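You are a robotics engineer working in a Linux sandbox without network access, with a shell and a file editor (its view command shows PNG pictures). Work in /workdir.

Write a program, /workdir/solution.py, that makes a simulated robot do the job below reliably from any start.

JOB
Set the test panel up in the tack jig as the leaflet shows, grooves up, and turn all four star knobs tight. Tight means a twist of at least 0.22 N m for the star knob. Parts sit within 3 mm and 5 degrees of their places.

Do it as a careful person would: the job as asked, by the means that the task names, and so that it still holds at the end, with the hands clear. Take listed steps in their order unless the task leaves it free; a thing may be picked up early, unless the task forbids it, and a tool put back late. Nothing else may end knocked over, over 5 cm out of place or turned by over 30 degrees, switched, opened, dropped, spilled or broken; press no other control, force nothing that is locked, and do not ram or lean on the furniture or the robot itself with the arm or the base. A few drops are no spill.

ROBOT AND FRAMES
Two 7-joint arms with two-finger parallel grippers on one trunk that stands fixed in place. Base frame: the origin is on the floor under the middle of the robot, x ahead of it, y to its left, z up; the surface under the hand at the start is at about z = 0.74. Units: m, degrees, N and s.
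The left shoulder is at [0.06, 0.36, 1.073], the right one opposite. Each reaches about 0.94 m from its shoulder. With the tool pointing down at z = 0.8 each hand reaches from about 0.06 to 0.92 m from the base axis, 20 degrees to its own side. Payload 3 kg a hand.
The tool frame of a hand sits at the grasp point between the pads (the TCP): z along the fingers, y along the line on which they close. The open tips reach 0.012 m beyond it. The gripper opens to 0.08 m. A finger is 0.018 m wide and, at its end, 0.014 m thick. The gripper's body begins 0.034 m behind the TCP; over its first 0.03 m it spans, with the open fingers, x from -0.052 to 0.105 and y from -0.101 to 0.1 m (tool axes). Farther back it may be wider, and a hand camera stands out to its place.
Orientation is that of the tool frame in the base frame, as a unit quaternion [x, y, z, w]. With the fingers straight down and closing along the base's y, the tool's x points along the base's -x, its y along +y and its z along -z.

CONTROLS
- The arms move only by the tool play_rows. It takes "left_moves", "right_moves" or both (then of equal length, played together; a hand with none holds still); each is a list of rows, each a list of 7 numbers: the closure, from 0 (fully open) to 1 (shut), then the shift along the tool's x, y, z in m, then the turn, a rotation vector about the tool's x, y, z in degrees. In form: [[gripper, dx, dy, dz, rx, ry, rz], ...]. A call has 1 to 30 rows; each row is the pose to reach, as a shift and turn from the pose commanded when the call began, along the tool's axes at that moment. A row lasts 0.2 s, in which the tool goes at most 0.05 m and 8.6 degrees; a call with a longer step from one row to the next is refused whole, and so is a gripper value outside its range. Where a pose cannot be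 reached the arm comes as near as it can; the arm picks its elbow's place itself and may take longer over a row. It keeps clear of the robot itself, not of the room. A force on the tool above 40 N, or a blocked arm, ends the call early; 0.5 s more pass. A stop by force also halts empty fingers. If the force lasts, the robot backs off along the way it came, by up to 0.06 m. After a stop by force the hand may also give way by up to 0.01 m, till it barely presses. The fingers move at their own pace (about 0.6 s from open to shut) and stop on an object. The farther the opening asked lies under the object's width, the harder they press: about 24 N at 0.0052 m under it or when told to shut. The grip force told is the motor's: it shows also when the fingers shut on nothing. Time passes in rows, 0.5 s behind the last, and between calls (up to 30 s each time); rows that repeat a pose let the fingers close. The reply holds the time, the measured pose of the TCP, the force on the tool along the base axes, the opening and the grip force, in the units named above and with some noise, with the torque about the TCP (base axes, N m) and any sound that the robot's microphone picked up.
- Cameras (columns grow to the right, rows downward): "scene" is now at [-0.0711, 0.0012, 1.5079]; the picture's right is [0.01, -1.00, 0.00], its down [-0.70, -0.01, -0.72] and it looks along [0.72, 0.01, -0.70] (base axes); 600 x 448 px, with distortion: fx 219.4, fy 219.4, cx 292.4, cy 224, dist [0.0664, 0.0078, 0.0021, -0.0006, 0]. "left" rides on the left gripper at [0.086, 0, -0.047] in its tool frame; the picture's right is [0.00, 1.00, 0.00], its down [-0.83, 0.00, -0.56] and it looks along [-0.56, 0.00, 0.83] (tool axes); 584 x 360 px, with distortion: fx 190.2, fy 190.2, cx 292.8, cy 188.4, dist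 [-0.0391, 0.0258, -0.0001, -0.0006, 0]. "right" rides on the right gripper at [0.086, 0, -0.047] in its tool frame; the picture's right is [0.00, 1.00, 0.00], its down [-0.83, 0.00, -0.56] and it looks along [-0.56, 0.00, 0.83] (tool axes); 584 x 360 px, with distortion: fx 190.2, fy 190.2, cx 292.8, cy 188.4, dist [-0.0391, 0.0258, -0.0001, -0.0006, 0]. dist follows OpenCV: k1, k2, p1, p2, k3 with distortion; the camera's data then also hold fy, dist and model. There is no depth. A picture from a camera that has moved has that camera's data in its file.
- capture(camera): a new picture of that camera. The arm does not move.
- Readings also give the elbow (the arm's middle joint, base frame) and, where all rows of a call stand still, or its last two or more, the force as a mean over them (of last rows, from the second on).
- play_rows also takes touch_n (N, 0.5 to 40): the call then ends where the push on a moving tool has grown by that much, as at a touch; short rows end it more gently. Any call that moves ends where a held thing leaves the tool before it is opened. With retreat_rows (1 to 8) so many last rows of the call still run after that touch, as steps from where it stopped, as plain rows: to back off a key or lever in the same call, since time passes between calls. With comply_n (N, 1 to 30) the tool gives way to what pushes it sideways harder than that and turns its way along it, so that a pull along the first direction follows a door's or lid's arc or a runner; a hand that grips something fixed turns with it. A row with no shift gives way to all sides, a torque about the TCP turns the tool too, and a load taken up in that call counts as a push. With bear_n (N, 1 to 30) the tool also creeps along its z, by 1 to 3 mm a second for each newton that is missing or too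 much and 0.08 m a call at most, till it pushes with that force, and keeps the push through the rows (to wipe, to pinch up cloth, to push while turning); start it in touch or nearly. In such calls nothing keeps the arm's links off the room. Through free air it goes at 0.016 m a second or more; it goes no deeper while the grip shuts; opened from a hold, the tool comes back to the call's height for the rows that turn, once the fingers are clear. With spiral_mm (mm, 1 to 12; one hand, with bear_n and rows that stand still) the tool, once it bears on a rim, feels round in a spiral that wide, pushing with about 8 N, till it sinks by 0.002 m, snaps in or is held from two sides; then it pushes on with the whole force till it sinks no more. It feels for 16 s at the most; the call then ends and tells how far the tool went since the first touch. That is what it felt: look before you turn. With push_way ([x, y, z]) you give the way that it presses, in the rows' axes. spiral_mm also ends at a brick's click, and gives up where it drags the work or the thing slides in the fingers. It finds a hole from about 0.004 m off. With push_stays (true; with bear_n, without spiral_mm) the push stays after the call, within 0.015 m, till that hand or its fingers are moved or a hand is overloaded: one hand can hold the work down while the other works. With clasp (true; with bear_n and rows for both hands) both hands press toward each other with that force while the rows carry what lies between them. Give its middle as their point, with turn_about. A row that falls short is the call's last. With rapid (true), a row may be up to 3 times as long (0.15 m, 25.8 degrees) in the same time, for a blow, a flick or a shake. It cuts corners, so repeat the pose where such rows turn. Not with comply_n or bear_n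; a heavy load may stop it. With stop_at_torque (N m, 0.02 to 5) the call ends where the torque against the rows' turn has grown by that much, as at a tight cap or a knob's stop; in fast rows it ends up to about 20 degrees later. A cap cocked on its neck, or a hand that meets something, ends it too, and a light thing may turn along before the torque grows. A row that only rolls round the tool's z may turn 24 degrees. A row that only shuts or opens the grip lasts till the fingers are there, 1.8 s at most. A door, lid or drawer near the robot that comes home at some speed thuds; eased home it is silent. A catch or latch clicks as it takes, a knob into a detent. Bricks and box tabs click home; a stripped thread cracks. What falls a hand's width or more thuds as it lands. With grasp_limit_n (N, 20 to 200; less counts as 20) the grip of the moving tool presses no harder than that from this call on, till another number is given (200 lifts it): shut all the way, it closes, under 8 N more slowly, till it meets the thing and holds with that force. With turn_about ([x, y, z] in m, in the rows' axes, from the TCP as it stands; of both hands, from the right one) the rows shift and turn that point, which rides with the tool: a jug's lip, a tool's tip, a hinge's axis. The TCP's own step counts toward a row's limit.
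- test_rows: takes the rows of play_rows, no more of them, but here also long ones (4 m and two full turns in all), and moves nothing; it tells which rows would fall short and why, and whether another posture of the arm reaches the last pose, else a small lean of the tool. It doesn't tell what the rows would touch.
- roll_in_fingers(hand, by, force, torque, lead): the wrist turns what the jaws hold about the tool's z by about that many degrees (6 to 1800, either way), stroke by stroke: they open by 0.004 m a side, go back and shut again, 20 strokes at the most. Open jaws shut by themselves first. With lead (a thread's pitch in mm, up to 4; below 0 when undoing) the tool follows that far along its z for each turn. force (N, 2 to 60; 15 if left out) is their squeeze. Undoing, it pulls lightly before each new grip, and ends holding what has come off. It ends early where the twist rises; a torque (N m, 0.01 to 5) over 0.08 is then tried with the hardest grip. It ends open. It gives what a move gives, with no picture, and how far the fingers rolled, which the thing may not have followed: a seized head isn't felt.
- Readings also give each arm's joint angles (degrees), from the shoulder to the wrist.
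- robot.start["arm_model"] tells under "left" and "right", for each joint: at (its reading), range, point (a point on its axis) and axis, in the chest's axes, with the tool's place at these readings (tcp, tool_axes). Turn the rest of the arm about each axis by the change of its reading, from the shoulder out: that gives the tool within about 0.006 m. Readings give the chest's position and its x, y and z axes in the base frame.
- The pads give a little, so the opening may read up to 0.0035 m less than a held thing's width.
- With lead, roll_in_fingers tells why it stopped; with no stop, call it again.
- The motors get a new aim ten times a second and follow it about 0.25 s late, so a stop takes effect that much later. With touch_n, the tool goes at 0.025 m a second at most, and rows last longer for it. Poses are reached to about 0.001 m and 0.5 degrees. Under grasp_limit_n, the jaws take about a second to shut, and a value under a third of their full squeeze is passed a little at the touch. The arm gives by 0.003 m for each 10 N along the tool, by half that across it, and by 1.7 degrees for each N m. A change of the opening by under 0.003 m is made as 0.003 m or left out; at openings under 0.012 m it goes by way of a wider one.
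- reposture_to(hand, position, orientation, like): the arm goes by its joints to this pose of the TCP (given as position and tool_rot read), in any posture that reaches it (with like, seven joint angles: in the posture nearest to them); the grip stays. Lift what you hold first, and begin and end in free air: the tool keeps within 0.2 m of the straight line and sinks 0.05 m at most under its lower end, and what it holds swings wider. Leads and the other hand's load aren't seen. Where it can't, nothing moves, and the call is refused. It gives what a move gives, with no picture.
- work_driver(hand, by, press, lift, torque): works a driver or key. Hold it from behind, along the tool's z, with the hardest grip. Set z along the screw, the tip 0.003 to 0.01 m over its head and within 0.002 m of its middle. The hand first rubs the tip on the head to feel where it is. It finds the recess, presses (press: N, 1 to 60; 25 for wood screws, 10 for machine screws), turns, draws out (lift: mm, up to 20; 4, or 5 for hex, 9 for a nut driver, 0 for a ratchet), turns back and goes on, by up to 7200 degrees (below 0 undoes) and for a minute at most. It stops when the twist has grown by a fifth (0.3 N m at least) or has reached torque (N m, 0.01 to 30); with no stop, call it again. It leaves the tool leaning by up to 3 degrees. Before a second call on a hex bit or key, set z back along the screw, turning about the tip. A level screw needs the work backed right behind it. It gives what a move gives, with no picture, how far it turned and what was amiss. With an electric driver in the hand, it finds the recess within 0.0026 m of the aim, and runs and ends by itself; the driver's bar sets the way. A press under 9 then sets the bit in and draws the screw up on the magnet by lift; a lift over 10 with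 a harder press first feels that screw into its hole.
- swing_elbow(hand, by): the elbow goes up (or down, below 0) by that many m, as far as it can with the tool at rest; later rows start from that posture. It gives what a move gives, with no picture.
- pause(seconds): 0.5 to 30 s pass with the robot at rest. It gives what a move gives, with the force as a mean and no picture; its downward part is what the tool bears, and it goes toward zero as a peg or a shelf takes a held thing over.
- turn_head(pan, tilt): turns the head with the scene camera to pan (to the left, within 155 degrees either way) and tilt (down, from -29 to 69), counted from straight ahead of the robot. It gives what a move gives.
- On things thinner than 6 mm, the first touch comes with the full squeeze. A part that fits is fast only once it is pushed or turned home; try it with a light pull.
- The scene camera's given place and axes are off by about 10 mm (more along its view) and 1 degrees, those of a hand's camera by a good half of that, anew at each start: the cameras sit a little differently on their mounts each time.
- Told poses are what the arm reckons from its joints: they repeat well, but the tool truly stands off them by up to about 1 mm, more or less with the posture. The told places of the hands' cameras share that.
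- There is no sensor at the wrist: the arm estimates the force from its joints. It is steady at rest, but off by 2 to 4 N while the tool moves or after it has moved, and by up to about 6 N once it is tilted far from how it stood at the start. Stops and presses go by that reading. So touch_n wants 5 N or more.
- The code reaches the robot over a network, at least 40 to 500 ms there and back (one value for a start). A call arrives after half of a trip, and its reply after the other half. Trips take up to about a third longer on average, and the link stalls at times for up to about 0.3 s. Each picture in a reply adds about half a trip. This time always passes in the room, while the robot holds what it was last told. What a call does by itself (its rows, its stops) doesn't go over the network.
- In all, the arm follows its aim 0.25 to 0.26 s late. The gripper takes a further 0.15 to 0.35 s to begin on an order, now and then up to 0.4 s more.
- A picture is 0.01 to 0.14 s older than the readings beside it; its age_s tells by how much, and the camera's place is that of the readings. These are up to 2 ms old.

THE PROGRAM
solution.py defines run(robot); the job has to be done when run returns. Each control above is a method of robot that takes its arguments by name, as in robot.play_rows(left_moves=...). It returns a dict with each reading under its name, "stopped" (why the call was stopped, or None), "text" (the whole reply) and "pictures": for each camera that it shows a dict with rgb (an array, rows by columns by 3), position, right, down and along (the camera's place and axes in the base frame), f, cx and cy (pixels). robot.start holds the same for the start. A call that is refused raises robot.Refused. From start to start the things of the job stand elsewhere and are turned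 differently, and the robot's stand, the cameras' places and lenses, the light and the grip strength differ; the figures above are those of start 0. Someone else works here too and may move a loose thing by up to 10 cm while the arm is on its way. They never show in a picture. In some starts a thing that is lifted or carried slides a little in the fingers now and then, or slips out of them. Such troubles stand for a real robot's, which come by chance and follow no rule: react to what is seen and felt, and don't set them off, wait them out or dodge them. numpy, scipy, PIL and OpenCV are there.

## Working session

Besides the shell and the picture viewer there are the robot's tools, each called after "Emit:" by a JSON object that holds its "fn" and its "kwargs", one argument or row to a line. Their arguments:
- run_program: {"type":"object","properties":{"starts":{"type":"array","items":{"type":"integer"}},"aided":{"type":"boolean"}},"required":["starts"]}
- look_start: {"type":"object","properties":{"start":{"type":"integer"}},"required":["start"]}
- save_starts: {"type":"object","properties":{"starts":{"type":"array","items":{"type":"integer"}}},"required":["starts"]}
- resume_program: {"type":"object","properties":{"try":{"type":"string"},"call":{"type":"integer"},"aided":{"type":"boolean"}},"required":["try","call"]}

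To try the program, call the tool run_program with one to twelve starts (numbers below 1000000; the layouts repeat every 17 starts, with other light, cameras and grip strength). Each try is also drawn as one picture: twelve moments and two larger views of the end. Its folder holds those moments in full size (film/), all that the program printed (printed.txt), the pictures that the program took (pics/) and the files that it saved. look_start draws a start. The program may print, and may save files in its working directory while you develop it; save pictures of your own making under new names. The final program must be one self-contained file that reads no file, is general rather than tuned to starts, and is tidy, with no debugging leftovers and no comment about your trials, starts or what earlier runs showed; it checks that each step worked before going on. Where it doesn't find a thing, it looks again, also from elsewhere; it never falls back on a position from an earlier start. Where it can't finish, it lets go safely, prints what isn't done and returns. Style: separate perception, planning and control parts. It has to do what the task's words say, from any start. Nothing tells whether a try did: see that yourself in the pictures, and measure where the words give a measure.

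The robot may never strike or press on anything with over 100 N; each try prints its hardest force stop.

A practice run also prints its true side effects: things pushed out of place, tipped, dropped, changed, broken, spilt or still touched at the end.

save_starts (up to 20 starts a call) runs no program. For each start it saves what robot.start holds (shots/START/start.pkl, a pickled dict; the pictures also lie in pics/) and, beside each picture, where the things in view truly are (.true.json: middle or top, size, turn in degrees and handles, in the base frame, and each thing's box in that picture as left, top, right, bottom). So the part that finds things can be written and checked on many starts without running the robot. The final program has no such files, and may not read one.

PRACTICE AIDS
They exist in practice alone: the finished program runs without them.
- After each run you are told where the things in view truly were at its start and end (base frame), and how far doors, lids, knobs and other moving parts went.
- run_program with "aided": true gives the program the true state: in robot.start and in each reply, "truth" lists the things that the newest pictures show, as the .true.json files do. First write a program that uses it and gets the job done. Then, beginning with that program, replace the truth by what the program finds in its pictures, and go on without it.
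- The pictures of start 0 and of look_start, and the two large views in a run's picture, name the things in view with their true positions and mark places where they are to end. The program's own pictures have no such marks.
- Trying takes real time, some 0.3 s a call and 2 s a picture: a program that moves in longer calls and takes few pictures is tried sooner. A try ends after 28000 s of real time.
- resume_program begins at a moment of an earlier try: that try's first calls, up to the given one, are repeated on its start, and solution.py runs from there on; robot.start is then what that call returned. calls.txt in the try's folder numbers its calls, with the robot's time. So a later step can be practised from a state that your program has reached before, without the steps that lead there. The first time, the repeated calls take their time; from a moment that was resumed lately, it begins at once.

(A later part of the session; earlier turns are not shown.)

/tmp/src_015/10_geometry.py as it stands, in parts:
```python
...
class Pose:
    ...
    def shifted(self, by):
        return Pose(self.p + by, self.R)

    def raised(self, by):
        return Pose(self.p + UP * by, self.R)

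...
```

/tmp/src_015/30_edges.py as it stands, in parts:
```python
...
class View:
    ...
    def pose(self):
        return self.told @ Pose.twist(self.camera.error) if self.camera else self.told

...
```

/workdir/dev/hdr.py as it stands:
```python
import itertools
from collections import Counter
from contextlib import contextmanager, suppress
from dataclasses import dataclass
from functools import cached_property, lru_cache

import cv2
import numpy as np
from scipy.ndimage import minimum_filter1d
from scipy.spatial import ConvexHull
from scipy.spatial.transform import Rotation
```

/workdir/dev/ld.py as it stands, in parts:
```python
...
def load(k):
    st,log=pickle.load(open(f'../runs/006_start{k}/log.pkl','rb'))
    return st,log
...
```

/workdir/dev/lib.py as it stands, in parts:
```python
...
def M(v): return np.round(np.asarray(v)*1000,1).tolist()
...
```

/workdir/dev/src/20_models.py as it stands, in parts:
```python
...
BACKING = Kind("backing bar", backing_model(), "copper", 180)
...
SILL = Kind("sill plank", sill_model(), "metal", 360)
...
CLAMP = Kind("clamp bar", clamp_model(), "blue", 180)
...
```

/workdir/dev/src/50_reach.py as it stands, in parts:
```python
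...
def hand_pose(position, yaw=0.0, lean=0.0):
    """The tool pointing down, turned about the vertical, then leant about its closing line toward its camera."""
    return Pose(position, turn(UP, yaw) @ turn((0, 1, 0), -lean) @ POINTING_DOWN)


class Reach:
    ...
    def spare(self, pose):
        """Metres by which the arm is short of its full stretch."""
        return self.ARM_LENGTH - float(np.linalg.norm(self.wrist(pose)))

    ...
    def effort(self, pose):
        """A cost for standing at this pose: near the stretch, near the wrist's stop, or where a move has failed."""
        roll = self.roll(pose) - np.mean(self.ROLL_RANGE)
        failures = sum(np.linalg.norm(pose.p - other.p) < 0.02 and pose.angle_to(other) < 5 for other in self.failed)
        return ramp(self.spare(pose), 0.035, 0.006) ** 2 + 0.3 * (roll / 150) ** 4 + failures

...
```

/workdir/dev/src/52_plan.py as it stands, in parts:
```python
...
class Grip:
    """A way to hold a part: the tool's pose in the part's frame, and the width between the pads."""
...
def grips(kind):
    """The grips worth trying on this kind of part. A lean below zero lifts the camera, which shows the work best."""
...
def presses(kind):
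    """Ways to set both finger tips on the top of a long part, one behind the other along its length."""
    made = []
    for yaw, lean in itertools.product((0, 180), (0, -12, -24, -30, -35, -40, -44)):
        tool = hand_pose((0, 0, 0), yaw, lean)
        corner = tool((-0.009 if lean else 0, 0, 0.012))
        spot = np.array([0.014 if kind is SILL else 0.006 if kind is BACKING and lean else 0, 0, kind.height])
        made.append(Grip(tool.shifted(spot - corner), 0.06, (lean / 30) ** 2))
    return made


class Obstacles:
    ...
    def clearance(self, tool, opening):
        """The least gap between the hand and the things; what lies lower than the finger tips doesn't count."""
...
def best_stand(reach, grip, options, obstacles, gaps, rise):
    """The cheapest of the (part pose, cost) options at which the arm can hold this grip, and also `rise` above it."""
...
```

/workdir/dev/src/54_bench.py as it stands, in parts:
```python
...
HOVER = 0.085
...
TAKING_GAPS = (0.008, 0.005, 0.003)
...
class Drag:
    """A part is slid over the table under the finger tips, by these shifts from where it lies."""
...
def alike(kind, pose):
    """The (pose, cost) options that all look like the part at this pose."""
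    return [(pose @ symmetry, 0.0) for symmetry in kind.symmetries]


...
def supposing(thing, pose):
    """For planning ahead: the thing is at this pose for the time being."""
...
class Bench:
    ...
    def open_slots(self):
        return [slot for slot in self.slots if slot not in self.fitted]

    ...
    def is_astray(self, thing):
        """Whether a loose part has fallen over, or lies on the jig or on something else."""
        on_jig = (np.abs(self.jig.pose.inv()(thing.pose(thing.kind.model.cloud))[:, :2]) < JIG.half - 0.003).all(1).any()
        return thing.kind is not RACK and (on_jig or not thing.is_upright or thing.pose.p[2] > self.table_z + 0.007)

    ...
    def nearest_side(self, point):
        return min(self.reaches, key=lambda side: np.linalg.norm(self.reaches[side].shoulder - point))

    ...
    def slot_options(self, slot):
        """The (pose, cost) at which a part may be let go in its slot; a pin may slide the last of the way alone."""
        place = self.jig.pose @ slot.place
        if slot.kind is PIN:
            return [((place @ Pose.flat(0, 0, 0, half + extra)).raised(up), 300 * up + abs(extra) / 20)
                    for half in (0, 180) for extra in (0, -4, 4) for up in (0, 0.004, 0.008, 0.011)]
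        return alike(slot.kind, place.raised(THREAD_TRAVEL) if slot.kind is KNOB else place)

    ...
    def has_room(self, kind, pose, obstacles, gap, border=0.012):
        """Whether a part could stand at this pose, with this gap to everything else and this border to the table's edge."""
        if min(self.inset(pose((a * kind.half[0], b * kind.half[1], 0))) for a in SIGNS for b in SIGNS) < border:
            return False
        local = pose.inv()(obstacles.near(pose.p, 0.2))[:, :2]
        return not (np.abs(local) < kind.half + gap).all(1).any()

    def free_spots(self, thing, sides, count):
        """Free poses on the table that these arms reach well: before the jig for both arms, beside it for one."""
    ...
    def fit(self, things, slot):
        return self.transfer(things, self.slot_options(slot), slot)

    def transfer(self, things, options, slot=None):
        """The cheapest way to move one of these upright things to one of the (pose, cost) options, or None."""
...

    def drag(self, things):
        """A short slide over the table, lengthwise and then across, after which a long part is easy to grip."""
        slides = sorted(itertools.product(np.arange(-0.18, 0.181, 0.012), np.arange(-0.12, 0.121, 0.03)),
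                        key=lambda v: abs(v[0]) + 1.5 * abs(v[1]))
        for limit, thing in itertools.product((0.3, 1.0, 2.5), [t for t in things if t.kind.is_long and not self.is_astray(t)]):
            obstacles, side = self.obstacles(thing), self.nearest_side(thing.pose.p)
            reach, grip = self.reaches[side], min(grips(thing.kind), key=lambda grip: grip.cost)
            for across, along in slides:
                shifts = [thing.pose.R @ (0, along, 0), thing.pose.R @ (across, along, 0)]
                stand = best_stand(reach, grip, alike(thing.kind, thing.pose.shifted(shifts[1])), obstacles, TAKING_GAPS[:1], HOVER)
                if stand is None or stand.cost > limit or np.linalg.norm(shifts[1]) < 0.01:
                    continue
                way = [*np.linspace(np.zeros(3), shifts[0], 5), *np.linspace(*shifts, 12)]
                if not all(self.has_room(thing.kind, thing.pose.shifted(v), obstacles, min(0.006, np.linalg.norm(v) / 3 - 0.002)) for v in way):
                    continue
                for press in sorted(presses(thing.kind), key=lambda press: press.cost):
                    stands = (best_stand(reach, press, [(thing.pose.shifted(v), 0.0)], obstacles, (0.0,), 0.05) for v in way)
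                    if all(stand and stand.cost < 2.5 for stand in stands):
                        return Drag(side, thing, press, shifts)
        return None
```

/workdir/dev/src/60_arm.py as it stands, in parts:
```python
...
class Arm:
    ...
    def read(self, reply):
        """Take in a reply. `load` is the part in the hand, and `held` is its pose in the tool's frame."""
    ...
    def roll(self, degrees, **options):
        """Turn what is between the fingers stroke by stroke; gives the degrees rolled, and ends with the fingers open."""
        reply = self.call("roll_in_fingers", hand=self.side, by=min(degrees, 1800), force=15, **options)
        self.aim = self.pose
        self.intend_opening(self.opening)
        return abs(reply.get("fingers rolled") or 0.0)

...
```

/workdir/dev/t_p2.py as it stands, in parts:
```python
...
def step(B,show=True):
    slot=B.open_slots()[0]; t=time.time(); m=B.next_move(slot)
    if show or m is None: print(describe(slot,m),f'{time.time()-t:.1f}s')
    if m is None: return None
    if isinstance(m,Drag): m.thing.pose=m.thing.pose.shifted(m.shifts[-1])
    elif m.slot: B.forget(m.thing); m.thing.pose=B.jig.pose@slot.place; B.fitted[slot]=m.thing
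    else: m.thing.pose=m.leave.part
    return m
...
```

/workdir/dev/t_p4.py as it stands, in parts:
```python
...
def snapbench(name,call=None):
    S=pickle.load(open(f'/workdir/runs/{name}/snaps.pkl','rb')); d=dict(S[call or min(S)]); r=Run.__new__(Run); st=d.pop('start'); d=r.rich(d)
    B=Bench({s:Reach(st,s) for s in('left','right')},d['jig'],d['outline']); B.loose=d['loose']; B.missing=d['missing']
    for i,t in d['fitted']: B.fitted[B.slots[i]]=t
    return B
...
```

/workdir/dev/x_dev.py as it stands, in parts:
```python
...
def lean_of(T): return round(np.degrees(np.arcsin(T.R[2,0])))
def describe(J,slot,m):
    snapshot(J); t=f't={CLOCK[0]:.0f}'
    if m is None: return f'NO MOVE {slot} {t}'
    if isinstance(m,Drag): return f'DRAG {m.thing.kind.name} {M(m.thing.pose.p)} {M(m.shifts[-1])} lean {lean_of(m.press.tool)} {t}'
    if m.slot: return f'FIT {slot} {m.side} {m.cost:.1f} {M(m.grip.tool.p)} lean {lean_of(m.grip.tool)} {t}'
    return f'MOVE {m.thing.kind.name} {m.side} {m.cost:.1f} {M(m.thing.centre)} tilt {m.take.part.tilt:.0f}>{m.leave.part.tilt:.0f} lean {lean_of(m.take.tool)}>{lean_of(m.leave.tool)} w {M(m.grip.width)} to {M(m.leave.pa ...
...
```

```bash
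cd /workdir/dev; cat src/70_work.py; cat x_dev.py build.py t_p4.py t_p2.py
```

```text
# ======================================================================
# Control: handling the parts
# ======================================================================

PITCH = 0.00125
PROOF_TWIST = 0.45
NUDGES = mm((0, 0, 0), (0, 1.3, 0), (0, -1.3, 0), (1.3, 0, 0), (-1.3, 0, 0), (0, 2.6, 0), (0, -2.6, 0))


class Handler:
    """Carries out planned moves. Each raises a Setback where a check fails, with the hand empty and clear."""

    def __init__(self, crew, scout):
        self.crew, self.scout, self.bench = crew, scout, scout.bench

    def carry_out(self, move):
        arm = self.crew.use(move.side)
        try:
            if isinstance(move, Drag):
                self.drag(arm, move)
            elif move.slot:
                self.fit(arm, move)
            else:
                self.take(arm, move)
                self.set_down(arm, move.leave)
        except Setback:
            self.bench.doubt(move.thing)
            if arm.load:
                self.put_aside(arm, move)
            else:
                arm.rise(0.04)
            raise

    def put_aside(self, arm, move):
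        """Get rid of the load safely: on a free spot, else where it was taken, else on what lies under it."""
        thing = arm.load
        for stand in self.bench.lay_by(move):
            with suppress(Setback):
                self.set_down(arm, stand) if arm.load else None
        with suppress(Setback):
            if arm.load:
                arm.lower(arm.aim.raised(self.bench.table_z - thing.pose(thing.kind.model.corners)[:, 2].min()))
                arm.let_go(move.take.opening)
        arm.rise(0.02)

    def take(self, arm, move):
        """Grip the part, see that it is between the pads as planned, and lift it."""
        thing, bench = move.thing, self.bench
        thing.pose = move.take.part
        arm.intend_opening(move.take.opening)
        self.scout.sight(arm, thing, move.take.tool.raised(HOVER))
        tool = thing.pose @ move.grip.tool
        try:
            arm.move(tool.raised(0.04), rest=0)
            if not arm.move(tool, step=0.01, touch_n=12) and not arm.move(tool, step=0.003, touch_n=12):
                raise Setback(f"the fingers didn't get down beside the {thing.kind.name}")
            arm.set_opening(0.0)
            if not -0.005 < arm.opening - move.grip.width < 0.003:
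                raise Setback(f"the grip missed the {thing.kind.name}")
            held, planned = arm.pose.inv() @ thing.pose, move.grip.tool.inv()
            held = Pose((held.p[0], planned.p[1], held.p[2]), planned.R)
            thing.pose = arm.pose @ held
            if offset_in_grip(thing, arm.look(), bench.things(thing), bench.table_z) > 0.005 and not thing.sure:
                raise Setback(f"the {thing.kind.name} isn't between the pads as it should be")
        except Setback:
            arm.reach.failed.append(tool)
            arm.let_go(move.take.opening)
            raise
        arm.load, arm.held, thing.sure = thing, held, False
        arm.move(arm.aim.raised(0.02), step=0.01, rest=0)

    def look_at_load(self, arm):
        """Take a picture and correct the load's pose in the hand by it."""
        view, before = arm.look(), arm.held
        arm.held = find_held(arm.load.kind, arm.held, view, self.bench.things(arm.load), self.bench.table_z)
        note(' held', D(arm.held @ before.inv()), truth_near(arm.load.kind, view.tool @ arm.held), 'open', arm.opening)
        return view

    def set_down(self, arm, stand):
        """Put the load on the table. Unless it is left upright, it has to be looked for again."""
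        thing = arm.load
        self.crew.travel(arm, (stand.part @ arm.held.inv()).raised(0.022 if stand.part.p[2] > self.bench.table_z + 0.001 else 0.012))
        self.look_at_load(arm)
        tool = stand.part @ arm.held.inv()
        short = arm.lower(tool, beyond=0.008)
        if short > 0.002:
            short = arm.lower(tool, 12)
        if short > 0.005 and thing.kind is PIN:
            arm.press([arm.aim] * 3, 8, spiral_mm=3)
        note('  set down', M(short))
        pose = Pose((*thing.pose.p[:2], stand.part.p[2]), stand.part.R)
        arm.let_go(stand.opening)
        thing.pose = pose
        if short > 0.003 or not thing.is_upright:
            self.bench.doubt(thing)

    def drag(self, arm, move):
        """Slide a long part over the table under the finger tips."""
        thing = move.thing
        arm.intend_opening(move.press.width)
        self.scout.sight(arm, thing, (thing.pose @ move.press.tool).raised(0.05))
        tool = thing.pose @ move.press.tool
        arm.move(tool.raised(0.008), rest=0)
        short = arm.lower(tool, beyond=0.006)
        if short > 0.002:
            short = arm.lower(tool, 12, beyond=0.006)
        if abs(short) > 0.004:
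            raise Setback(f"the finger tips didn't meet the top of the {thing.kind.name}")
        way = [arm.aim] * 3
        for shift in move.shifts:
            way += arm.reach.between(way[-1], way[0].shifted(shift), 0.01)
        arm.press(way + way[-1:], 18)
        thing.pose, thing.sure = thing.pose.shifted((arm.pose.p - tool.p) * (1, 1, 0)), False
        arm.rise(0.05)
        seen = refit(thing.kind, thing.pose, [arm.look()], self.bench.bodies(thing))
        note(' dragged', round(seen.score, 2), D(thing.pose.inv() @ seen.pose))
        if seen.score < 0.3:
            raise Setback(f"the {thing.kind.name} didn't come along")
        thing.pose = seen.pose

    def fit(self, arm, move):
        """Take a part, bring it into its slot, let go and see that it sits there."""
        slot, bench = move.slot, self.bench
        self.take(arm, move)
        self.insert(arm, move)
        if slot.kind is KNOB:
            self.start_thread(arm)
        arm.let_go(move.leave.opening)
        bench.forget(move.thing)
        move.thing.pose = (bench.jig.pose @ slot.place).raised(0.001 * (slot.kind is KNOB))
        bench.fitted[slot] = move.thing
        self.scout.confirm(arm, slot)

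    def insert(self, arm, move):
        """Bring the load over its slot, line it up by a picture and let it down."""
        slot, bench, jig = move.slot, self.bench, self.scout.jig_for[arm.side]
        place = bench.jig.pose.inv() @ move.leave.part
        early = place.p[2] - slot.place.p[2] if slot.kind is PIN else 0.0
        depth = slot.entry - (place.p[2] - slot.place.p[2])
        aside = slot.place.R @ mm(1.5, 0, 0) * (slot.kind is SILL)
        over = (jig @ place.shifted(aside) @ arm.held.inv()).raised(depth + 0.008)
        if slot.kind is PIN:
            over = over.shifted(jig.R @ (np.sign(place.p[0]) * 0.004, 0, 0))
            self.crew.travel(arm, over.raised(0.04))
            arm.move(over, step=0.01, rest=2, touch_n=15)
        else:
            self.crew.travel(arm, over)
        view = self.look_at_load(arm)
        if abs(arm.opening - move.grip.width + 0.001) > 0.0045 or arm.held.angle_to(move.grip.tool.inv()) > 8:
            raise Setback(f"the {slot.kind.name} has shifted in the fingers")
        jig = fit_jig(jig, view, bench.bodies(move.thing)[1:] + [(slot.kind.model, view.tool @ arm.held)])
        tool = jig @ place @ arm.held.inv()
        for nudge in NUDGES:
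            spot = tool.shifted(jig.R @ (aside + nudge))
            arm.move(spot.raised(depth + 0.003), step=0.005)
            short = self.seat(arm, spot, slot.kind, early)
            if short < max(0.002 if slot.kind is KNOB else 0.0025, depth / 3):
                break
            arm.move(arm.pose.raised(max(depth + 0.003 - short, 0.002)), step=0.005, rest=0, free=False)
        else:
            arm.reach.failed.append(tool)
            raise Setback(f"{slot} doesn't go in")
        if slot.kind is SILL:
            spot = spot.shifted(-jig.R @ aside)
            arm.move(arm.aim.raised(0.0015), Pose((*spot.p[:2], arm.aim.p[2] + 0.001), spot.R), step=0.001, free=False)
            arm.lower(spot)
            note('  slide', M(arm.pose.p - tool.p), arm.force)

    def seat(self, arm, tool, kind, early):
        """Let the load down, push if it stops short, and then feel round for the way in; gives how far short it ends."""
        beyond = 0.002 if early > 0.001 or kind is KNOB else 0.004
        short = arm.lower(tool, 7, beyond)
        note('  lower', M(arm.pose.p - tool.p), arm.force)
        if short > 0.002:
            short = arm.lower(tool, 14, beyond)
            note('  firm', M(arm.pose.p - tool.p), arm.force)
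        if short > 0.0025 and kind in (BACKING, TAB, PIN, CLAMP) and early < 0.001:
            arm.press([arm.aim] * 3, 8, spiral_mm=3)
            short = arm.pose.p[2] - tool.p[2]
            note('  spiral', M(arm.pose.p - tool.p), arm.force, arm.stopped[28:60])
        return short

    def start_thread(self, arm):
        """Screw the knob that is held on its stud's tip most of the way down, and try it with a light pull."""
        start, arm.load = arm.pose, None
        for _ in range(3):
            self.spin(arm, 1800)
            arm.set_opening(0.0)
            if arm.opening < 0.025:
                arm.let_go(0.05)
                raise Setback("the star knob came off its stud")
            low = arm.aim
            arm.move(low.raised(0.006), step=0.002, touch_n=10, free=False)
            rise = arm.pose.p[2] - low.p[2]
            note('  pull', M(rise), arm.force, arm.opening)
            arm.lower(low, 10, 0.0) if rise > 0.004 else arm.move(low, step=0.002, free=False)
            if rise < 0.004:
                return
            arm.set_opening(0.046)
            arm.move(Pose(start.p, arm.aim.R))

    def spin(self, arm, degrees):
        """Screw the knob between the fingers down by so many degrees, or till it comes up tight."""
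        start, rolled = arm.pose, 0.0
        for _ in range(6):
            rolled += arm.roll(degrees - rolled, torque=0.35, lead=PITCH / MM)
            note('  roll', round(rolled), arm.stopped[:40], M(arm.pose.p - start.p))
            ended = "torque asked" in arm.stopped or "nothing" in arm.stopped
            arm.move(Pose(start.p - UP * PITCH * rolled / 360, arm.aim.R))
            if ended or degrees - rolled < 20:
                break

    def twist(self, arm, axis):
        """Shut the fingers on the knob, turn it a little further about its stud and give the twist that it bears."""
        idle = arm.torque[2]
        arm.set_opening(0.0)
        for _ in range(10):
            arm.play([arm.aim.turned(UP, -1.5, axis)] * 2, free=False)
            if arm.torque[2] - idle > PROOF_TWIST:
                break
        note('   twist', round(arm.torque[2] - idle, 2), arm.opening)
        return arm.torque[2] - idle

    def tighten(self, slot):
        """Turn a knob that is on its stud till it bears the proof twist; tells whether it did so from the first."""
        bench, knob = self.bench, self.bench.fitted[slot]
        side, stand = bench.knob_stand(slot)
        if stand is None:
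            raise Setback(f"no hand gets at {slot}")
        arm, jig = self.crew.use(side), self.scout.jig_for[side]
        tool, axis = jig @ bench.jig.pose.inv() @ stand.tool, jig(slot.place.p)
        for attempt in range(5):
            arm.intend_opening(stand.opening)
            seen = best_fit((KNOB,), jig @ slot.place, [self.crew.picture_from(arm, tool.raised(0.04))], bench.bodies(knob))
            note('tighten', slot, side, round(seen.score, 2), truth_near(KNOB, seen.pose))
            reached = arm.move(tool.turned(UP, wrap(seen.pose.yaw - stand.part.yaw, 60), axis), step=0.01, rest=2, touch_n=15)
            twist = self.twist(arm, axis) if reached else 0.0
            there, arm.aim = arm.opening > 0.025, arm.pose
            arm.set_opening(stand.opening)
            if reached and there and twist < PROOF_TWIST:
                self.spin(arm, 1080)
            arm.let_go(stand.opening)
            if not there:
                bench.doubt(knob)
                raise Setback(f"{slot} isn't on its stud")
            if twist >= PROOF_TWIST:
                knob.pose = bench.jig.pose @ slot.place
                return attempt == 0
        raise Setback(f"{slot} doesn't come up tight")


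# ======================================================================
# Control: the job
# ======================================================================

MOVES_PER_SLOT = 16


class Job:
    """Works through the leaflet, planning each move from what the bench holds at that moment."""

    def __init__(self, robot):
        self.crew = Crew(robot)
        self.scout = Scout(self.crew)
        self.tight = set()

    def do(self):
        self.scout.get_bearings()
        self.finish()

    def finish(self):
        bench, handler = self.scout.bench, Handler(self.crew, self.scout)
        for _ in range(4):
            self.fill_slots(bench, handler)
            try:
                self.tighten_knobs(bench, handler)
            except Setback as setback:
                print(f"Setback: {setback}")
                note('SETBACK', setback)
                continue
            for end in SIGNS:
                self.scout.review(self.scout.look_round(bench.jig.pose((0, end * 0.07, 0))))
            if not bench.open_slots():
                return

    def fill_slots(self, bench, handler):
        tries = Counter()
        self.scout.search()
        while bench.open_slots():
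            slot = bench.open_slots()[0]
            tries[slot] += 1
            if tries[slot] > MOVES_PER_SLOT:
                raise Setback(f"{slot} couldn't be fitted")
            move = bench.next_move(slot)
            note(describe(self, slot, move))
            try:
                handler.carry_out(move) if move else self.look_again(bench, slot, tries)
            except Setback as setback:
                print(f"Setback: {setback}")
                note('SETBACK', setback)
            self.scout.search()
            self.tight.clear()

    def look_again(self, bench, slot, tries):
        """With no move in sight for a slot, have the parts for it looked for afresh."""
        tries[slot] += MOVES_PER_SLOT // 3
        things = [thing for thing in bench.loose if thing.kind is slot.kind or bench.is_astray(thing)]
        for thing in things:
            bench.doubt(thing)
        if not any(thing.kind is slot.kind for thing in things):
            bench.missing.append(Thing(slot.kind, bench.jig.pose))

    def tighten_knobs(self, bench, handler):
        """Go round the knobs till all are found tight, as turning one may ease its fellow."""
        slots = [slot for slot in bench.slots if slot.kind is KNOB]
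        for _ in range(4):
            for slot in slots:
                if slot not in self.tight:
                    if not handler.tighten(slot):
                        self.tight -= {other for other in slots if other.place.p[0] == slot.place.p[0]}
                    self.tight.add(slot)
            slots.reverse()

    def left_undone(self):
        bench = self.scout.bench
        slots = bench.slots if bench else leaflet()
        return ([f"{slot} isn't fitted" for slot in slots if not bench or slot not in bench.fitted]
                + [f"{slot} isn't tight" for slot in slots if slot.kind is KNOB and slot not in self.tight])


def run(robot):
    job = Job(robot)
    try:
        job.do()
    except Setback as setback:
        print(f"Giving up: {setback}")
    for side in sorted(job.crew.busy):
        with suppress(Setback):
            job.crew.park(job.crew.arms[side])
    undone = job.left_undone()
    print("Not done: " + "; ".join(undone) if undone else "The panel is set up and all four knobs are tight.")
# ---- development harness
import pickle,time,traceback,os
KINDS={k.name:k for k in (BACKING,TAB,MIDDLE,SILL,PIN,CLAMP,KNOB,RACK,JIG)}
LOG=[]; VIEWS=[]; LINES=[]; CALLS=[0]; TRUTH=[None]
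def plain(x):
    if isinstance(x,Pose): return ('Pose',x.p.copy(),x.R.copy())
    if isinstance(x,Kind): return ('Kind',x.name)
    if isinstance(x,Model): return ('Model',[k.name for k in KINDS.values() if k.model is x][0])
    if isinstance(x,Thing): return ('Thing',x.kind.name,plain(x.pose),x.score,x.sure)
    if isinstance(x,View): return ('View',x.number)
    if isinstance(x,(list,tuple)): return [plain(y) for y in x]
    if isinstance(x,dict): return {(k.name if hasattr(k,'name') else k):plain(v) for k,v in x.items()}
    if isinstance(x,(int,float,str,np.ndarray,np.generic,type(None))): return x
    return None
def rich(x):
    if isinstance(x,tuple):
        if x[0]=='Pose': return Pose(x[1],x[2])
        if x[0]=='Kind': return KINDS[x[1]]
        if x[0]=='Thing': return Thing(KINDS[x[1]],rich(x[2]),*x[3:])
    if isinstance(x,list): return [rich(y) for y in x]
    if isinstance(x,dict): return {k:rich(v) for k,v in x.items()}
    return x
def note(*a):
    LINES.append(f'[{CALLS[0]}] '+' '.join(str(x) for x in a)); open('notes.txt','a').write(LINES[-1]+'\n')
def M(v): return np.round(np.asarray(v)*1000,1).tolist()
def D(pose): return f"{M(pose.p)} {np.round(Rotation.from_matrix(pose.R).as_rotvec(degrees=True),1).tolist()}"
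_init=View.__init__
def _view_init(self,picture,camera=None,opening=0.08):
    _init(self,picture,camera,opening); self.number=len(VIEWS); VIEWS.append((dict(picture),camera,opening,CALLS[0]))
View.__init__=_view_init
DEPTH=[0]
def traced(f):
    def g(*a,**k):
        args=plain(a); DEPTH[0]+=1
        try: r=f(*a,**k)
        finally: DEPTH[0]-=1
        if not DEPTH[0]: LOG.append((f.__name__,CALLS[0],args,plain(k),plain(r),TRUTH[0]))
        return r
    return g
for _n in ('fit_upright','find_held','fit_jig','find_parts','calibrate','refit','identify','offset_in_grip','best_fit'):
    if _n in globals(): globals()[_n]=traced(globals()[_n])
class Spy:
    def __init__(s,r): s.r=r; s.start=r.start; s.Refused=r.Refused
    def __getattr__(s,n):
        def call(**k):
            CALLS[0]+=1; rep=getattr(s.r,n)(**k)
            if rep.get('truth'): TRUTH[0]=rep['truth']
            if n!='capture':
                sd='left' if 'left_moves' in k or k.get('hand')=='left' else 'right'
                o={a:b for a,b in k.items() if 'moves' not in a}
                snd=[l for l in rep.get('text','').split('\n') if 'ound' in l or 'heard' in l]
                open('trace.txt','a').write(f"[{CALLS[0]}] t={rep['time_s']} {n} {sd} n={len(k.get(sd+'_moves',[]))} {o} p={M(rep[sd+'_position'])} F={rep[sd+'_force']} T={rep[sd+'_torque']} open={rep[sd+'_opening']} grip={rep[sd+'_grip_force']} j4={rep[sd+'_joint angles'][3]} j7={rep[sd+'_joint angles'][6]} stop={rep.get('stopped')} {snd}\n")
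            if 'time_s' in rep: CLOCK[0]=rep['time_s']
            return rep
        return call
def truth_near(kind,pose):
    best=None
    for t in TRUTH[0] or []:
        if t['name']==kind.name:
            d=np.array(t['centre'])-pose(kind.middle)
            if best is None or np.linalg.norm(d)<np.linalg.norm(best[0]): best=(d,t)
    return f"true {M(best[0])} yaw {wrap(best[1]['yaw']+90-pose.yaw,min(kind.period,180)):.1f} tilt {best[1]['tilt']}" if best else ''
def snapshot(J):
    B=J.scout.bench; C=J.crew
    d=plain(dict(cams={s:(a.camera.told,a.camera.error,a.camera.table_tone) for s,a in C.arms.items()},jig_for=J.scout.jig_for,jig=B.jig.pose,loose=B.loose,missing=B.missing,
        fitted=[(B.slots.index(s),t) for s,t in B.fitted.items()],busy=list(C.busy),outline=B.outline,easy={s:list(a.easy_posture) for s,a in C.arms.items()},failed={s:a.reach.failed for s,a in C.arms.items()}))
    d['start']={k:C.arms['left'].robot.start[k] for k in('chest position','arm_model')}
    SNAPS[CALLS[0]]=d; pickle.dump(SNAPS,open('snaps.pkl','wb'))
SNAPS={}; CLOCK=[0]
def restore(robot,path,call):
    d=pickle.load(open(path,'rb'))[call]; CALLS[0]=call
    robot.start={**d.pop('start'),**robot.start}
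    d=rich(d); J=Job(robot); C=J.crew
    for s,a in C.arms.items():
        a.camera=HandCamera(d['cams'][s][0]); a.camera.error,a.camera.table_tone=d['cams'][s][1:]; a.easy_posture=d['easy'][s]; a.reach.failed=d['failed'][s]
    J.scout.jig_for=d['jig_for']; C.busy=set(d['busy']); B=C.bench=J.scout.bench=Bench({s:a.reach for s,a in C.arms.items()},d['jig'],d['outline']); B.loose=d['loose']; B.missing=d['missing']
    for i,t in d['fitted']: B.fitted[B.slots[i]]=t
    return J
def lean_of(T): return round(np.degrees(np.arcsin(T.R[2,0])))
def describe(J,slot,m):
    snapshot(J); t=f't={CLOCK[0]:.0f}'
    if m is None: return f'NO MOVE {slot} {t}'
    if isinstance(m,Drag): return f'DRAG {m.thing.kind.name} {M(m.thing.pose.p)} {M(m.shifts[-1])} lean {lean_of(m.press.tool)} {t}'
    if m.slot: return f'FIT {slot} {m.side} {m.cost:.1f} {M(m.grip.tool.p)} lean {lean_of(m.grip.tool)} {t}'
    return f'MOVE {m.thing.kind.name} {m.side} {m.cost:.1f} {M(m.thing.centre)} tilt {m.take.part.tilt:.0f}>{m.leave.part.tilt:.0f} lean {lean_of(m.take.tool)}>{lean_of(m.leave.tool)} w {M(m.grip.width)} to {M(m.leave.part.p)} {t}'
def dump():
    cams={id(c):(plain(c.told),c.error,c.table_tone) for p,c,o,n in VIEWS if c}
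    pickle.dump((LOG,[(p,cams.get(id(c)),o,n) for p,c,o,n in VIEWS]),open('log.pkl','wb'))
def harness(body):
    def run(robot):
        try: body(Spy(robot))
        except Exception: note(traceback.format_exc()); print(traceback.format_exc().strip().split("\n")[-1])
        dump()
    return run

_run=run
run=harness(_run)
import sys,glob,os
here=os.path.dirname(os.path.abspath(__file__))
parts=[open(here+'/doc.py').read().rstrip()+'\n\n' if os.path.exists(here+'/doc.py') else '',open(here+'/hdr.py').read().rstrip()]
s=parts[0]+parts[1]
for f in sorted(glob.glob(here+'/src/*.py'))+sys.argv[1:]: s+='\n\n\n'+open(f).read().strip()
open('/workdir/solution.py','w').write(s+'\n')
compile(s,'solution.py','exec')
from t_p2 import *
def snapbench(name,call=None):
    S=pickle.load(open(f'/workdir/runs/{name}/snaps.pkl','rb')); d=dict(S[call or min(S)]); r=Run.__new__(Run); st=d.pop('start'); d=r.rich(d)
    B=Bench({s:Reach(st,s) for s in('left','right')},d['jig'],d['outline']); B.loose=d['loose']; B.missing=d['missing']
    for i,t in d['fitted']: B.fitted[B.slots[i]]=t
    return B
if __name__=='__main__':
  for name in sys.argv[1:]:
    B=snapbench(name); out=[]
    while B.open_slots() and (m:=step(B,False)):
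        if isinstance(m,Drag): out.append(f'drag {m.thing.kind.name[:4]} {np.round(m.shifts[-1][:2]*1000)} {lean_of(m.press.tool)}')
        elif not m.slot: out.append(f'move {m.thing.kind.name[:4]}')
    print(name,len(B.missing),'; '.join(out))
# planner dry run on an old snapshot
from rl import *
import time,sys
def oldbench(name):
    d=pickle.load(open(f'/workdir/runs/{name}/s0.pkl','rb')); r=Run.__new__(Run); st=d.pop('start'); d=r.rich(d)
    B=Bench({s:Reach(st,s) for s in('left','right')},d['jig'],d['outline']); B.loose=d['loose']; return B
def lean_of(T): return round(np.degrees(np.arcsin(T.R[2,0])))
def describe(slot,m):
    if m is None: return f'NO MOVE {slot}'
    if isinstance(m,Drag): return f'DRAG {m.thing.kind.name} {M(m.thing.pose.p)} {M(m.shifts[-1])} lean {lean_of(m.press.tool)}'
    if m.slot: return f'FIT {slot} {m.side} {m.cost:.1f} lean {lean_of(m.grip.tool)}'
    return f'MOVE {m.thing.kind.name} {m.side} {m.cost:.1f} {M(m.thing.centre)} tilt {m.take.part.tilt:.0f}>{m.leave.part.tilt:.0f} lean {lean_of(m.take.tool)}>{lean_of(m.leave.tool)} w {M(m.grip.width)} to {M(m.leave.part.p)}'
def step(B,show=True):
    slot=B.open_slots()[0]; t=time.time(); m=B.next_move(slot)
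    if show or m is None: print(describe(slot,m),f'{time.time()-t:.1f}s')
    if m is None: return None
    if isinstance(m,Drag): m.thing.pose=m.thing.pose.shifted(m.shifts[-1])
    elif m.slot: B.forget(m.thing); m.thing.pose=B.jig.pose@slot.place; B.fitted[slot]=m.thing
    else: m.thing.pose=m.leave.part
    return m
if __name__=='__main__':
    B=oldbench(sys.argv[1])
    while B.open_slots() and step(B): pass
```

```bash
cd /workdir/dev; cat rl.py lib.py nv.sh; ls /workdir/runs; cat > t_p5.py <<'EOF'
from t_p4 import *
B=snapbench('017_start18',235)
slot=B.open_slots()[0]; print(slot)
for t in B.loose: print(t.kind.name,M(t.pose.p),round(t.pose.yaw,1),round(t.pose.tilt))
print(B.outline.reshape(-1,2))
thing=[t for t in B.loose if t.kind is SILL][0]
obstacles, side = B.obstacles(thing), B.nearest_side(thing.pose.p)
reach=B.reaches[side]
for press in presses(SILL):
    tool=thing.pose@press.tool
    print(lean_of(press.tool), round(tool.yaw), round(reach.spare(tool)*1000,1), round(reach.spare(tool.raised(.05))*1000,1), round(reach.roll(tool)), round(obstacles.clearance(tool,0.06)*1000,1), round(float(reach.effort(tool)),2))
EOF
timeout 100 python t_p5.py
```

```text
from lib import *
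KINDS={k.name:k for k in (BACKING,TAB,MIDDLE,SILL,PIN,CLAMP,KNOB,RACK,JIG)}
class Run:
    def __init__(s,name):
        s.dir=glob.glob(f'/workdir/runs/{name}*')[0]; s.log,s.raw=pickle.load(open(s.dir+'/log.pkl','rb')); s.cams={}; s.v={}
    def view(s,i):
        if i not in s.v:
            p,c,o,n=s.raw[i]; cam=None
            if c:
                key=tuple(c[1])
                if key not in s.cams: s.cams[key]=HandCamera(Pose(c[0][1],c[0][2])); s.cams[key].error=c[1]; s.cams[key].table_tone=c[2]
                cam=s.cams[key]
            s.v[i]=View(p,cam,o); s.v[i].call=n
        return s.v[i]
    def at(s,call): return s.view([i for i,r in enumerate(s.raw) if r[3]<=call][-1])
    def rich(s,x):
        if isinstance(x,tuple):
            if x[0]=='Pose': return Pose(x[1],x[2])
            if x[0]=='Kind': return KINDS[x[1]]
            if x[0]=='Model': return KINDS[x[1]].model
            if x[0]=='Thing': return Thing(KINDS[x[1]],s.rich(x[2]),*x[3:])
            if x[0]=='View': return s.view(x[1])
        if isinstance(x,list): return [s.rich(y) for y in x]
        if isinstance(x,dict): return {k:s.rich(v) for k,v in x.items()}
        return x
    def calls(s,name): return [(n,s.rich(a),s.rich(k),s.rich(r),t) for f,n,a,k,r,t in s.log if f==name]
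def M(v): return np.round(np.asarray(v)*1000,1).tolist()
def D(pose): return f"{M(pose.p)} {np.round(Rotation.from_matrix(pose.R).as_rotvec(degrees=True),1).tolist()}"
def around(view,pts,m=25):
    u=view.project(pts); h,w=view.rgb.shape[:2]
    return (*np.clip(u.min(0)-m,0,(w,h)),*np.clip(u.max(0)+m,0,(w,h)))
import glob,pickle,json,os
_here=os.path.dirname(os.path.abspath(__file__))
exec(open(_here+'/hdr.py').read())
for _f in sorted(glob.glob(_here+'/src/*.py')): exec(compile(open(_f).read(),_f,'exec'))
def note(*a): pass
TOLD=Pose((0.0857,0,-0.0471),np.array([[0,-0.8264,-0.5631],[1,0,0],[0,-0.5631,0.8264]]))
_u,_s,_v=np.linalg.svd(TOLD.R);TOLD.R=_u@_v
def draw(view,sets=(),scale=3,crop=None,gain=1.3,flip=True,pts=()):
    im=cv2.resize(np.clip(view.rgb*gain,0,255).astype(np.uint8),None,fx=scale,fy=scale,interpolation=cv2.INTER_CUBIC)
    f=lambda p:tuple(np.round((p+0.5)*scale-0.5).astype(int))
    for e in sets:
        for k,p in enumerate(e.pixels):
            ok=hasattr(e,'offset') and e.weight[k]>0.1 and abs(e.offset[k])<1
            cv2.circle(im,f(p),1,(0,255,0) if ok else (255,0,0),-1)
    for p in pts: cv2.circle(im,f(p),1,(0,255,255),-1)
    if crop is not None:
        x0,y0,x1,y1=[int(c*scale) for c in crop]; im=im[max(y0,0):y1,max(x0,0):x1]
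    return np.ascontiguousarray(im[::-1,::-1] if flip else im)
def save(ims,cols=2,name='m'):
    h=max(i.shape[0] for i in ims);w=max(i.shape[1] for i in ims)
    ims=[cv2.copyMakeBorder(i,0,h-i.shape[0],0,w-i.shape[1],0) for i in ims]
    while len(ims)%cols: ims.append(0*ims[0])
    cv2.imwrite(f'/workdir/v/{name}.png',np.vstack([np.hstack(ims[i:i+cols]) for i in range(0,len(ims),cols)])[:,:,::-1])
def overlay(view,things,scale=2,flip=True,crop=None,label=True):
    im=cv2.resize(view.rgb,None,fx=scale,fy=scale,interpolation=cv2.INTER_CUBIC)
    txt=[]
    for t in things:
        e=EdgeSet(view,t.kind.model,t.pose)
        for p in e.pixels: cv2.circle(im,tuple(np.round((p+.5)*scale-.5).astype(int)),0 if scale<3 else 1,(0,255,0),-1)
        if len(e.pixels) and label: txt.append((e.pixels.mean(0)*scale,f'{t.kind.name[:4]}{t.score:.2f}'))
    if flip: im=np.ascontiguousarray(im[::-1,::-1])
    for p,s in txt:
        if flip: p=np.array(im.shape[1::-1])-p
        cv2.putText(im,s,tuple(p.astype(int)),0,0.45,(255,255,0),1)
    if crop is not None: im=im[int(crop[1]*scale):int(crop[3]*scale),int(crop[0]*scale):int(crop[2]*scale)]
    return im
def M(v): return np.round(np.asarray(v)*1000,1).tolist()
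def D(pose): return f"{M(pose.p)} {np.round(Rotation.from_matrix(pose.R).as_rotvec(degrees=True),1).tolist()}"
def truth_near(*a): return ''
#!/bin/bash
# nv.sh RUN from to : notes, compact
f=$(ls -d /workdir/runs/$1*|head -1)
awk -v a=${2:-0} -v b=${3:-99999} '{n=substr($1,2)+0; if($1~/^\[/&&n>=a&&n<=b)print}' $f/notes.txt | sed 's/, /,/g; s/\.0\b//g; s/-0\b\([],]\)/0\1/g; s/  */ /g; s/ tilt 0//; s/ open.*//' | cut -c1-${4:-150}
002_start0
003_start0
004_start0
005_start0
006_start1
006_start13
006_start2
006_start6
006_start7
006_start9
007_start0
008_start0
009_start0
010_start0
011_start0
012_start0
013_start0
014_start1
014_start2
014_start3
014_start4
014_start5
014_start6
014_start7
014_start8
015_start0
015_start13
015_start14
015_start2
015_start3
015_start4
015_start5
015_start7
016_start17
016_start18
016_start19
016_start20
016_start21
016_start22
016_start23
016_start24
016_start25
016_start26
017_start17
017_start18
017_start19
the far sill plank
clamp bar [901.2, -299.3, 739.2] 10.2 0
clamp bar [831.6, -289.8, 739.2] 178.2 0
sill plank [907.8, 374.4, 739.2] -12.8 0
star knob [658.4, -406.0, 739.2] -4.9 0
star knob [646.9, -179.7, 739.2] -7.3 0
star knob [655.0, -301.9, 739.2] 35.3 0
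star knob [571.7, -71.2, 739.2] 10.3 0
stop pin [735.1, -222.1, 743.2] 7.8 0
stop pin [743.3, -273.5, 743.2] 4.8 0
stop pin [759.6, -376.0, 743.2] -7.1 0
stop pin [751.6, -324.6, 743.2] 3.6 0
pin rack [747.7, -299.1, 739.2] 9.0 0
[[ 1.05    0.6175]
 [ 0.5325  0.6175]
 [ 0.53    0.1675]
 [ 0.53   -0.56  ]
 [ 0.5325 -0.62  ]
 [ 1.05   -0.62  ]]
0 0 -57.9 -54.5 -14 49.0 1.0
12 -13 -94.0 -91.7 -12 49.0 1.0
24 -13 -142.0 -140.1 -11 49.0 1.0
30 -13 -166.4 -164.5 -10 49.0 1.0
35 -13 -186.7 -184.7 -10 49.0 1.0
40 -13 -206.8 -204.5 -10 49.0 1.0
44 -13 -222.6 -220.1 -10 49.0 1.0
0 0 -57.9 -54.5 -194 49.0 1.3
12 167 -26.6 -21.7 -197 49.0 1.33
24 167 5.9 13.1 -203 49.0 1.38
30 167 18.7 27.2 -208 49.0 0.76
35 167 27.2 36.9 -215 49.0 0.59
40 167 33.8 44.8 134 49.0 0.58
44 167 37.7 49.7 119 49.0 0.41
```

```bash
cd /workdir/dev; python - <<'EOF'
import re
p='src/52_plan.py'; s=open(p).read()
s=s.replace("""    for yaw, lean in itertools.product((0, 180), (0, -12, -24, -30, -35, -40, -44)):
        tool = hand_pose((0, 0, 0), yaw, lean)
        corner = tool((-0.009 if lean else 0, 0, 0.012))
        spot = np.array([0.014 if kind is SILL else 0.006 if kind is BACKING and lean else 0, 0, kind.height])
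        made.append(Grip(tool.shifted(spot - corner), 0.06, (lean / 30) ** 2))
    return made
""","""    for yaw, lean in itertools.product((0, 180), (0, -12, -24, -30, -35, -40, -44, 12, 24, 30, 34)):
        tool = hand_pose((0, 0, 0), yaw, lean)
        corner = tool((0.009 * np.sign(lean), 0, 0.012))
        spot = np.array([0.014 if kind is SILL else 0.006 if kind is BACKING and lean else 0, 0, kind.height])
        made.append(Grip(tool.shifted(spot - corner), 0.06, (lean / 30) ** 2 + (lean > 0)))
    return sorted(made, key=lambda press: press.cost)
""")
open(p,'w').write(s)
p='src/54_bench.py'; s=open(p).read()
a=s.index("    def drag(self, things):")
s=s[:a]+'''    def drag(self, things):
        """A short slide over the table, lengthwise and then across, after which a long part is easy to grip."""
        slides = sorted(itertools.product(np.arange(-0.18, 0.181, 0.012), np.arange(-0.12, 0.121, 0.03)),
                        key=lambda v: abs(v[0]) + 1.5 * abs(v[1]))
        for limit, thing in itertools.product((0.3, 1.0, 2.5), [t for t in things if t.kind.is_long and not self.is_astray(t)]):
            obstacles, side = self.obstacles(thing), self.nearest_side(thing.pose.p)
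            reach, grip = self.reaches[side], min(grips(thing.kind), key=lambda grip: grip.cost)

            def bears(press, shift):
                stand = best_stand(reach, press, [(thing.pose.shifted(shift), 0.0)], obstacles, (0.0,), 0.05)
                return stand and stand.cost < 2.5

            usable = [press for press in presses(thing.kind) if bears(press, np.zeros(3))]
            for across, along in slides if usable else ():
                shifts = [thing.pose.R @ (0, along, 0), thing.pose.R @ (across, along, 0)]
                stand = best_stand(reach, grip, alike(thing.kind, thing.pose.shifted(shifts[1])), obstacles, TAKING_GAPS[:1], HOVER)
                if stand is None or stand.cost > limit or np.linalg.norm(shifts[1]) < 0.01:
                    continue
                way = [*np.linspace(shifts[1], shifts[0], 12), *np.linspace(shifts[0], np.zeros(3), 5)]
                if all(self.has_room(thing.kind, thing.pose.shifted(v), obstacles, min(0.006, np.linalg.norm(v) / 3 - 0.002)) for v in way):
                    press = next((press for press in usable if all(bears(press, v) for v in way)), None)
                    if press:
                        return Drag(side, thing, press, shifts)
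        return None
'''
open(p,'w').write(s)
EOF
timeout 100 python t_p5.py | tail -23; python - <<'EOF'
import pickle
S=pickle.load(open('/workdir/runs/017_start18/snaps.pkl','rb')); d=S[235]
print(d['start']['arm_model']['left']['range'],d['start']['arm_model']['right']['range'])
EOF
timeout 500 python -u t_p4.py 016_start{17..26}
```

```text
 [ 1.05   -0.62  ]]
0 0 -57.9 -54.5 -14 49.0 1.0
0 0 -57.9 -54.5 -194 49.0 1.3
12 -13 -94.0 -91.7 -12 49.0 1.0
12 167 -26.6 -21.7 -197 49.0 1.33
24 -13 -142.0 -140.1 -11 49.0 1.0
24 167 5.9 13.1 -203 49.0 1.38
30 -13 -166.4 -164.5 -10 49.0 1.0
30 167 18.7 27.2 -208 49.0 0.76
-12 -13 -26.6 -21.7 -17 49.0 1.0
-12 167 -94.0 -91.7 -192 49.0 1.29
35 -13 -186.7 -184.7 -10 49.0 1.0
35 167 27.2 36.9 -215 49.0 0.59
-24 -13 5.9 13.1 -23 49.0 1.0
-24 167 -142.0 -140.1 -191 49.0 1.28
40 -13 -206.8 -204.5 -10 49.0 1.0
40 167 33.8 44.8 134 49.0 0.58
-30 -13 18.7 27.2 -28 49.0 0.32
-30 167 -166.4 -164.5 -190 49.0 1.28
44 -13 -222.6 -220.1 -10 49.0 1.0
44 167 37.7 49.7 119 49.0 0.41
-34 -13 25.7 35.1 -33 49.0 0.1
-34 167 -182.7 -180.7 -190 49.0 1.28
[[-164.0, 164.0], [-99.0, 99.0], [-164.0, 164.0], [6.0, 174.0], [-164.0, 164.0], [-33.0, 179.0], [-209.0, 119.0]] [[-164.0, 164.0], [-99.0, 99.0], [-164.0, 164.0], [6.0, 174.0], [-164.0, 164.0], [-33.0, 179.0], [-209.0, 119.0]]
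016_start17 0 drag back [-24.   0.] 0; drag sill [-81.  21.] -24; move clam; drag clam [-92. -40.] 35
016_start18 0 drag back [-24.   0.] 0; drag sill [-94.  22.] -24; move stop; move clam; drag clam [-71. -13.] 24
016_start19 0 drag sill [-120.   -0.] 40; move stop; move clam; drag clam [-35.  31.] 24
016_start20 0 drag back [-24.  -0.] 0; drag sill [-79. -27.] 30; move stop; move clam; drag clam [-83. -13.] 24
```

```bash
cd /workdir/dev; cat > t_p5.py <<'EOF'
from t_p4 import *
B=snapbench(sys.argv[1])
for t in B.loose: print(t.kind.name,M(t.pose.p),round(t.pose.yaw,1),round(t.pose.tilt))
n=0
while B.open_slots() and step(B) and n<40: n+=1
EOF
timeout 200 python -u t_p5.py 016_start21
```

```text
clamp bar [884.0, -275.3, 740.3] 1.0 0
clamp bar [833.2, -274.0, 740.3] 3.4 0
backing bar [588.6, 227.5, 740.3] 8.8 0
backing bar [640.8, 364.4, 740.3] -1.0 0
sill plank [703.2, 332.3, 740.3] -171.2 0
sill plank [912.1, 359.7, 740.3] 24.7 0
middle plank [790.1, 380.6, 740.3] 2.6 0
run-off tab [568.1, -156.8, 740.3] 171.2 0
run-off tab [582.8, -329.8, 740.3] 22.1 0
run-off tab [577.6, -221.7, 740.3] 12.2 0
run-off tab [575.8, -99.4, 740.3] 146.3 0
star knob [655.7, -379.8, 740.3] 11.4 0
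star knob [674.9, -303.5, 740.3] 20.2 0
star knob [648.9, -208.2, 740.3] 41.5 0
star knob [690.0, -137.8, 740.3] 44.1 0
stop pin [745.8, -221.0, 744.3] 5.4 0
stop pin [755.9, -272.0, 744.3] 5.0 0
stop pin [765.8, -322.9, 744.3] 0.5 0
stop pin [775.5, -373.8, 744.3] 3.1 0
pin rack [761.3, -297.3, 740.3] 10.9 0
FIT the far backing bar left 0.4 lean 16 0.3s
DRAG backing bar [640.8, 364.4, 740.3] [-24.0, 0.4, 0.0] lean 0 1.7s
FIT the near backing bar left 0.1 lean 10 0.0s
FIT the far left run-off tab left 0.1 lean 10 0.4s
FIT the near left run-off tab left 0.4 lean 10 0.3s
FIT the far right run-off tab right 0.1 lean 10 0.0s
FIT the near right run-off tab right 0.1 lean 10 0.0s
FIT the middle plank left 0.1 lean 10 0.1s
FIT the near sill plank left 0.0 lean 10 0.1s
DRAG sill plank [912.1, 359.7, 740.3] [-88.9, -7.8, 0.0] lean 30 0.1s
FIT the far sill plank left 1.4 lean 22 0.0s
MOVE stop pin right 0.0 [745.8, -221.0, 769.8] tilt 0>0 lean 8>8 w 22.0 to [585.4, 50.7, 740.3] 3.4s
FIT the far left stop pin left 7.4 lean 14 3.0s
FIT the near left stop pin right 1.5 lean 8 2.0s
FIT the far right stop pin right 9.0 lean 24 1.2s
FIT the near right stop pin right 1.5 lean 8 1.2s
DRAG clamp bar [833.2, -274.0, 740.3] [-12.0, -0.7, 0.0] lean 0 3.0s
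DRAG clamp bar [821.2, -274.7, 740.3] [-1.8, 29.9, 0.0] lean 0 3.4s
DRAG clamp bar [819.4, -244.7, 740.3] [1.8, -29.9, 0.0] lean 0 3.1s
DRAG clamp bar [821.2, -274.7, 740.3] [-1.8, 29.9, 0.0] lean 0 3.4s
DRAG clamp bar [819.4, -244.7, 740.3] [1.8, -29.9, 0.0] lean 0 2.9s
DRAG clamp bar [821.2, -274.7, 740.3] [-1.8, 29.9, 0.0] lean 0 3.1s
DRAG clamp bar [819.4, -244.7, 740.3] [1.8, -29.9, 0.0] lean 0 2.9s
DRAG clamp bar [821.2, -274.7, 740.3] [-1.8, 29.9, 0.0] lean 0 3.2s
DRAG clamp bar [819.4, -244.7, 740.3] [1.8, -29.9, 0.0] lean 0 2.8s
DRAG clamp bar [821.2, -274.7, 740.3] [-1.8, 29.9, 0.0] lean 0 3.1s
DRAG clamp bar [819.4, -244.7, 740.3] [1.8, -29.9, 0.0] lean 0 3.0s
DRAG clamp bar [821.2, -274.7, 740.3] [-1.8, 29.9, 0.0] lean 0 3.3s
DRAG clamp bar [819.4, -244.7, 740.3] [1.8, -29.9, 0.0] lean 0 3.0s
DRAG clamp bar [821.2, -274.7, 740.3] [-1.8, 29.9, 0.0] lean 0 3.4s
DRAG clamp bar [819.4, -244.7, 740.3] [1.8, -29.9, 0.0] lean 0 3.1s
DRAG clamp bar [821.2, -274.7, 740.3] [-1.8, 29.9, 0.0] lean 0 3.3s
DRAG clamp bar [819.4, -244.7, 740.3] [1.8, -29.9, 0.0] lean 0 2.9s
DRAG clamp bar [821.2, -274.7, 740.3] [-1.8, 29.9, 0.0] lean 0 3.1s
DRAG clamp bar [819.4, -244.7, 740.3] [1.8, -29.9, 0.0] lean 0 2.8s
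DRAG clamp bar [821.2, -274.7, 740.3] [-1.8, 29.9, 0.0] lean 0 2.9s
DRAG clamp bar [819.4, -244.7, 740.3] [1.8, -29.9, 0.0] lean 0 2.7s
DRAG clamp bar [821.2, -274.7, 740.3] [-1.8, 29.9, 0.0] lean 0 3.1s
DRAG clamp bar [819.4, -244.7, 740.3] [1.8, -29.9, 0.0] lean 0 3.0s
DRAG clamp bar [821.2, -274.7, 740.3] [-1.8, 29.9, 0.0] lean 0 3.3s
DRAG clamp bar [819.4, -244.7, 740.3] [1.8, -29.9, 0.0] lean 0 3.0s
```

```bash
cd /workdir/dev; cat > t_p6.py <<'EOF'
from t_p4 import *
B=snapbench(sys.argv[1])
while B.open_slots()[0].kind is not CLAMP: step(B,False)
slot=B.open_slots()[0]
print(M(B.jig.pose.p),B.jig.pose.yaw,B.outline.reshape(-1,2).round(3).tolist())
for thing in [t for t in B.loose if t.kind is CLAMP]:
    spots=B.free_spots(thing,tuple(B.reaches),4); print([M(s.p) for s in spots])
    for spot in spots:
        first=B.transfer([thing],alike(CLAMP,spot)); print(' first',first and describe(slot,first))
        with supposing(thing, first.leave.part if first else spot): f=B.fit([thing],slot); print(' fit',f and describe(slot,f))
    ob=B.obstacles(thing)
    for g in grips(CLAMP):
        if abs(g.tool.p[1])<0.008:
          for side,reach in B.reaches.items():
            for part,c in B.slot_options(slot):
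                t=part@g.tool
                if reach.spare(t)>0: print(side,lean_of(g.tool),round(reach.spare(t)*1e3,1),round(reach.spare(t.raised(.06))*1e3,1),round(reach.roll(t)),round(ob.clearance(t,0.027)*1e3,1))
    break
EOF
timeout 200 python -u t_p6.py 016_start21
```

```text
[755.4, 50.6, 760.3] -0.025975329989875916 [[1.0499999523162842, 0.6179999709129333], [0.5320000052452087, 0.6179999709129333], [0.5320000052452087, -0.6200000047683716], [1.0499999523162842, -0.6200000047683716]]
[[585.4, 50.7, 740.3], [585.4, 20.7, 740.3], [585.5, 80.7, 740.3], [585.4, -9.3, 740.3]]
 first None
 fit None
 first None
 fit None
 first None
 fit None
 first None
 fit None
left -18 9.6 11.6 -83 6.5
left -10 1.2 2.5 -76 49.0
left 10 1.2 2.5 104 49.0
left 16 7.6 9.5 99 49.0
left 22 13.1 15.7 93 49.0
left 28 17.6 20.9 88 49.0
left 34 21.0 25.3 82 49.0
```

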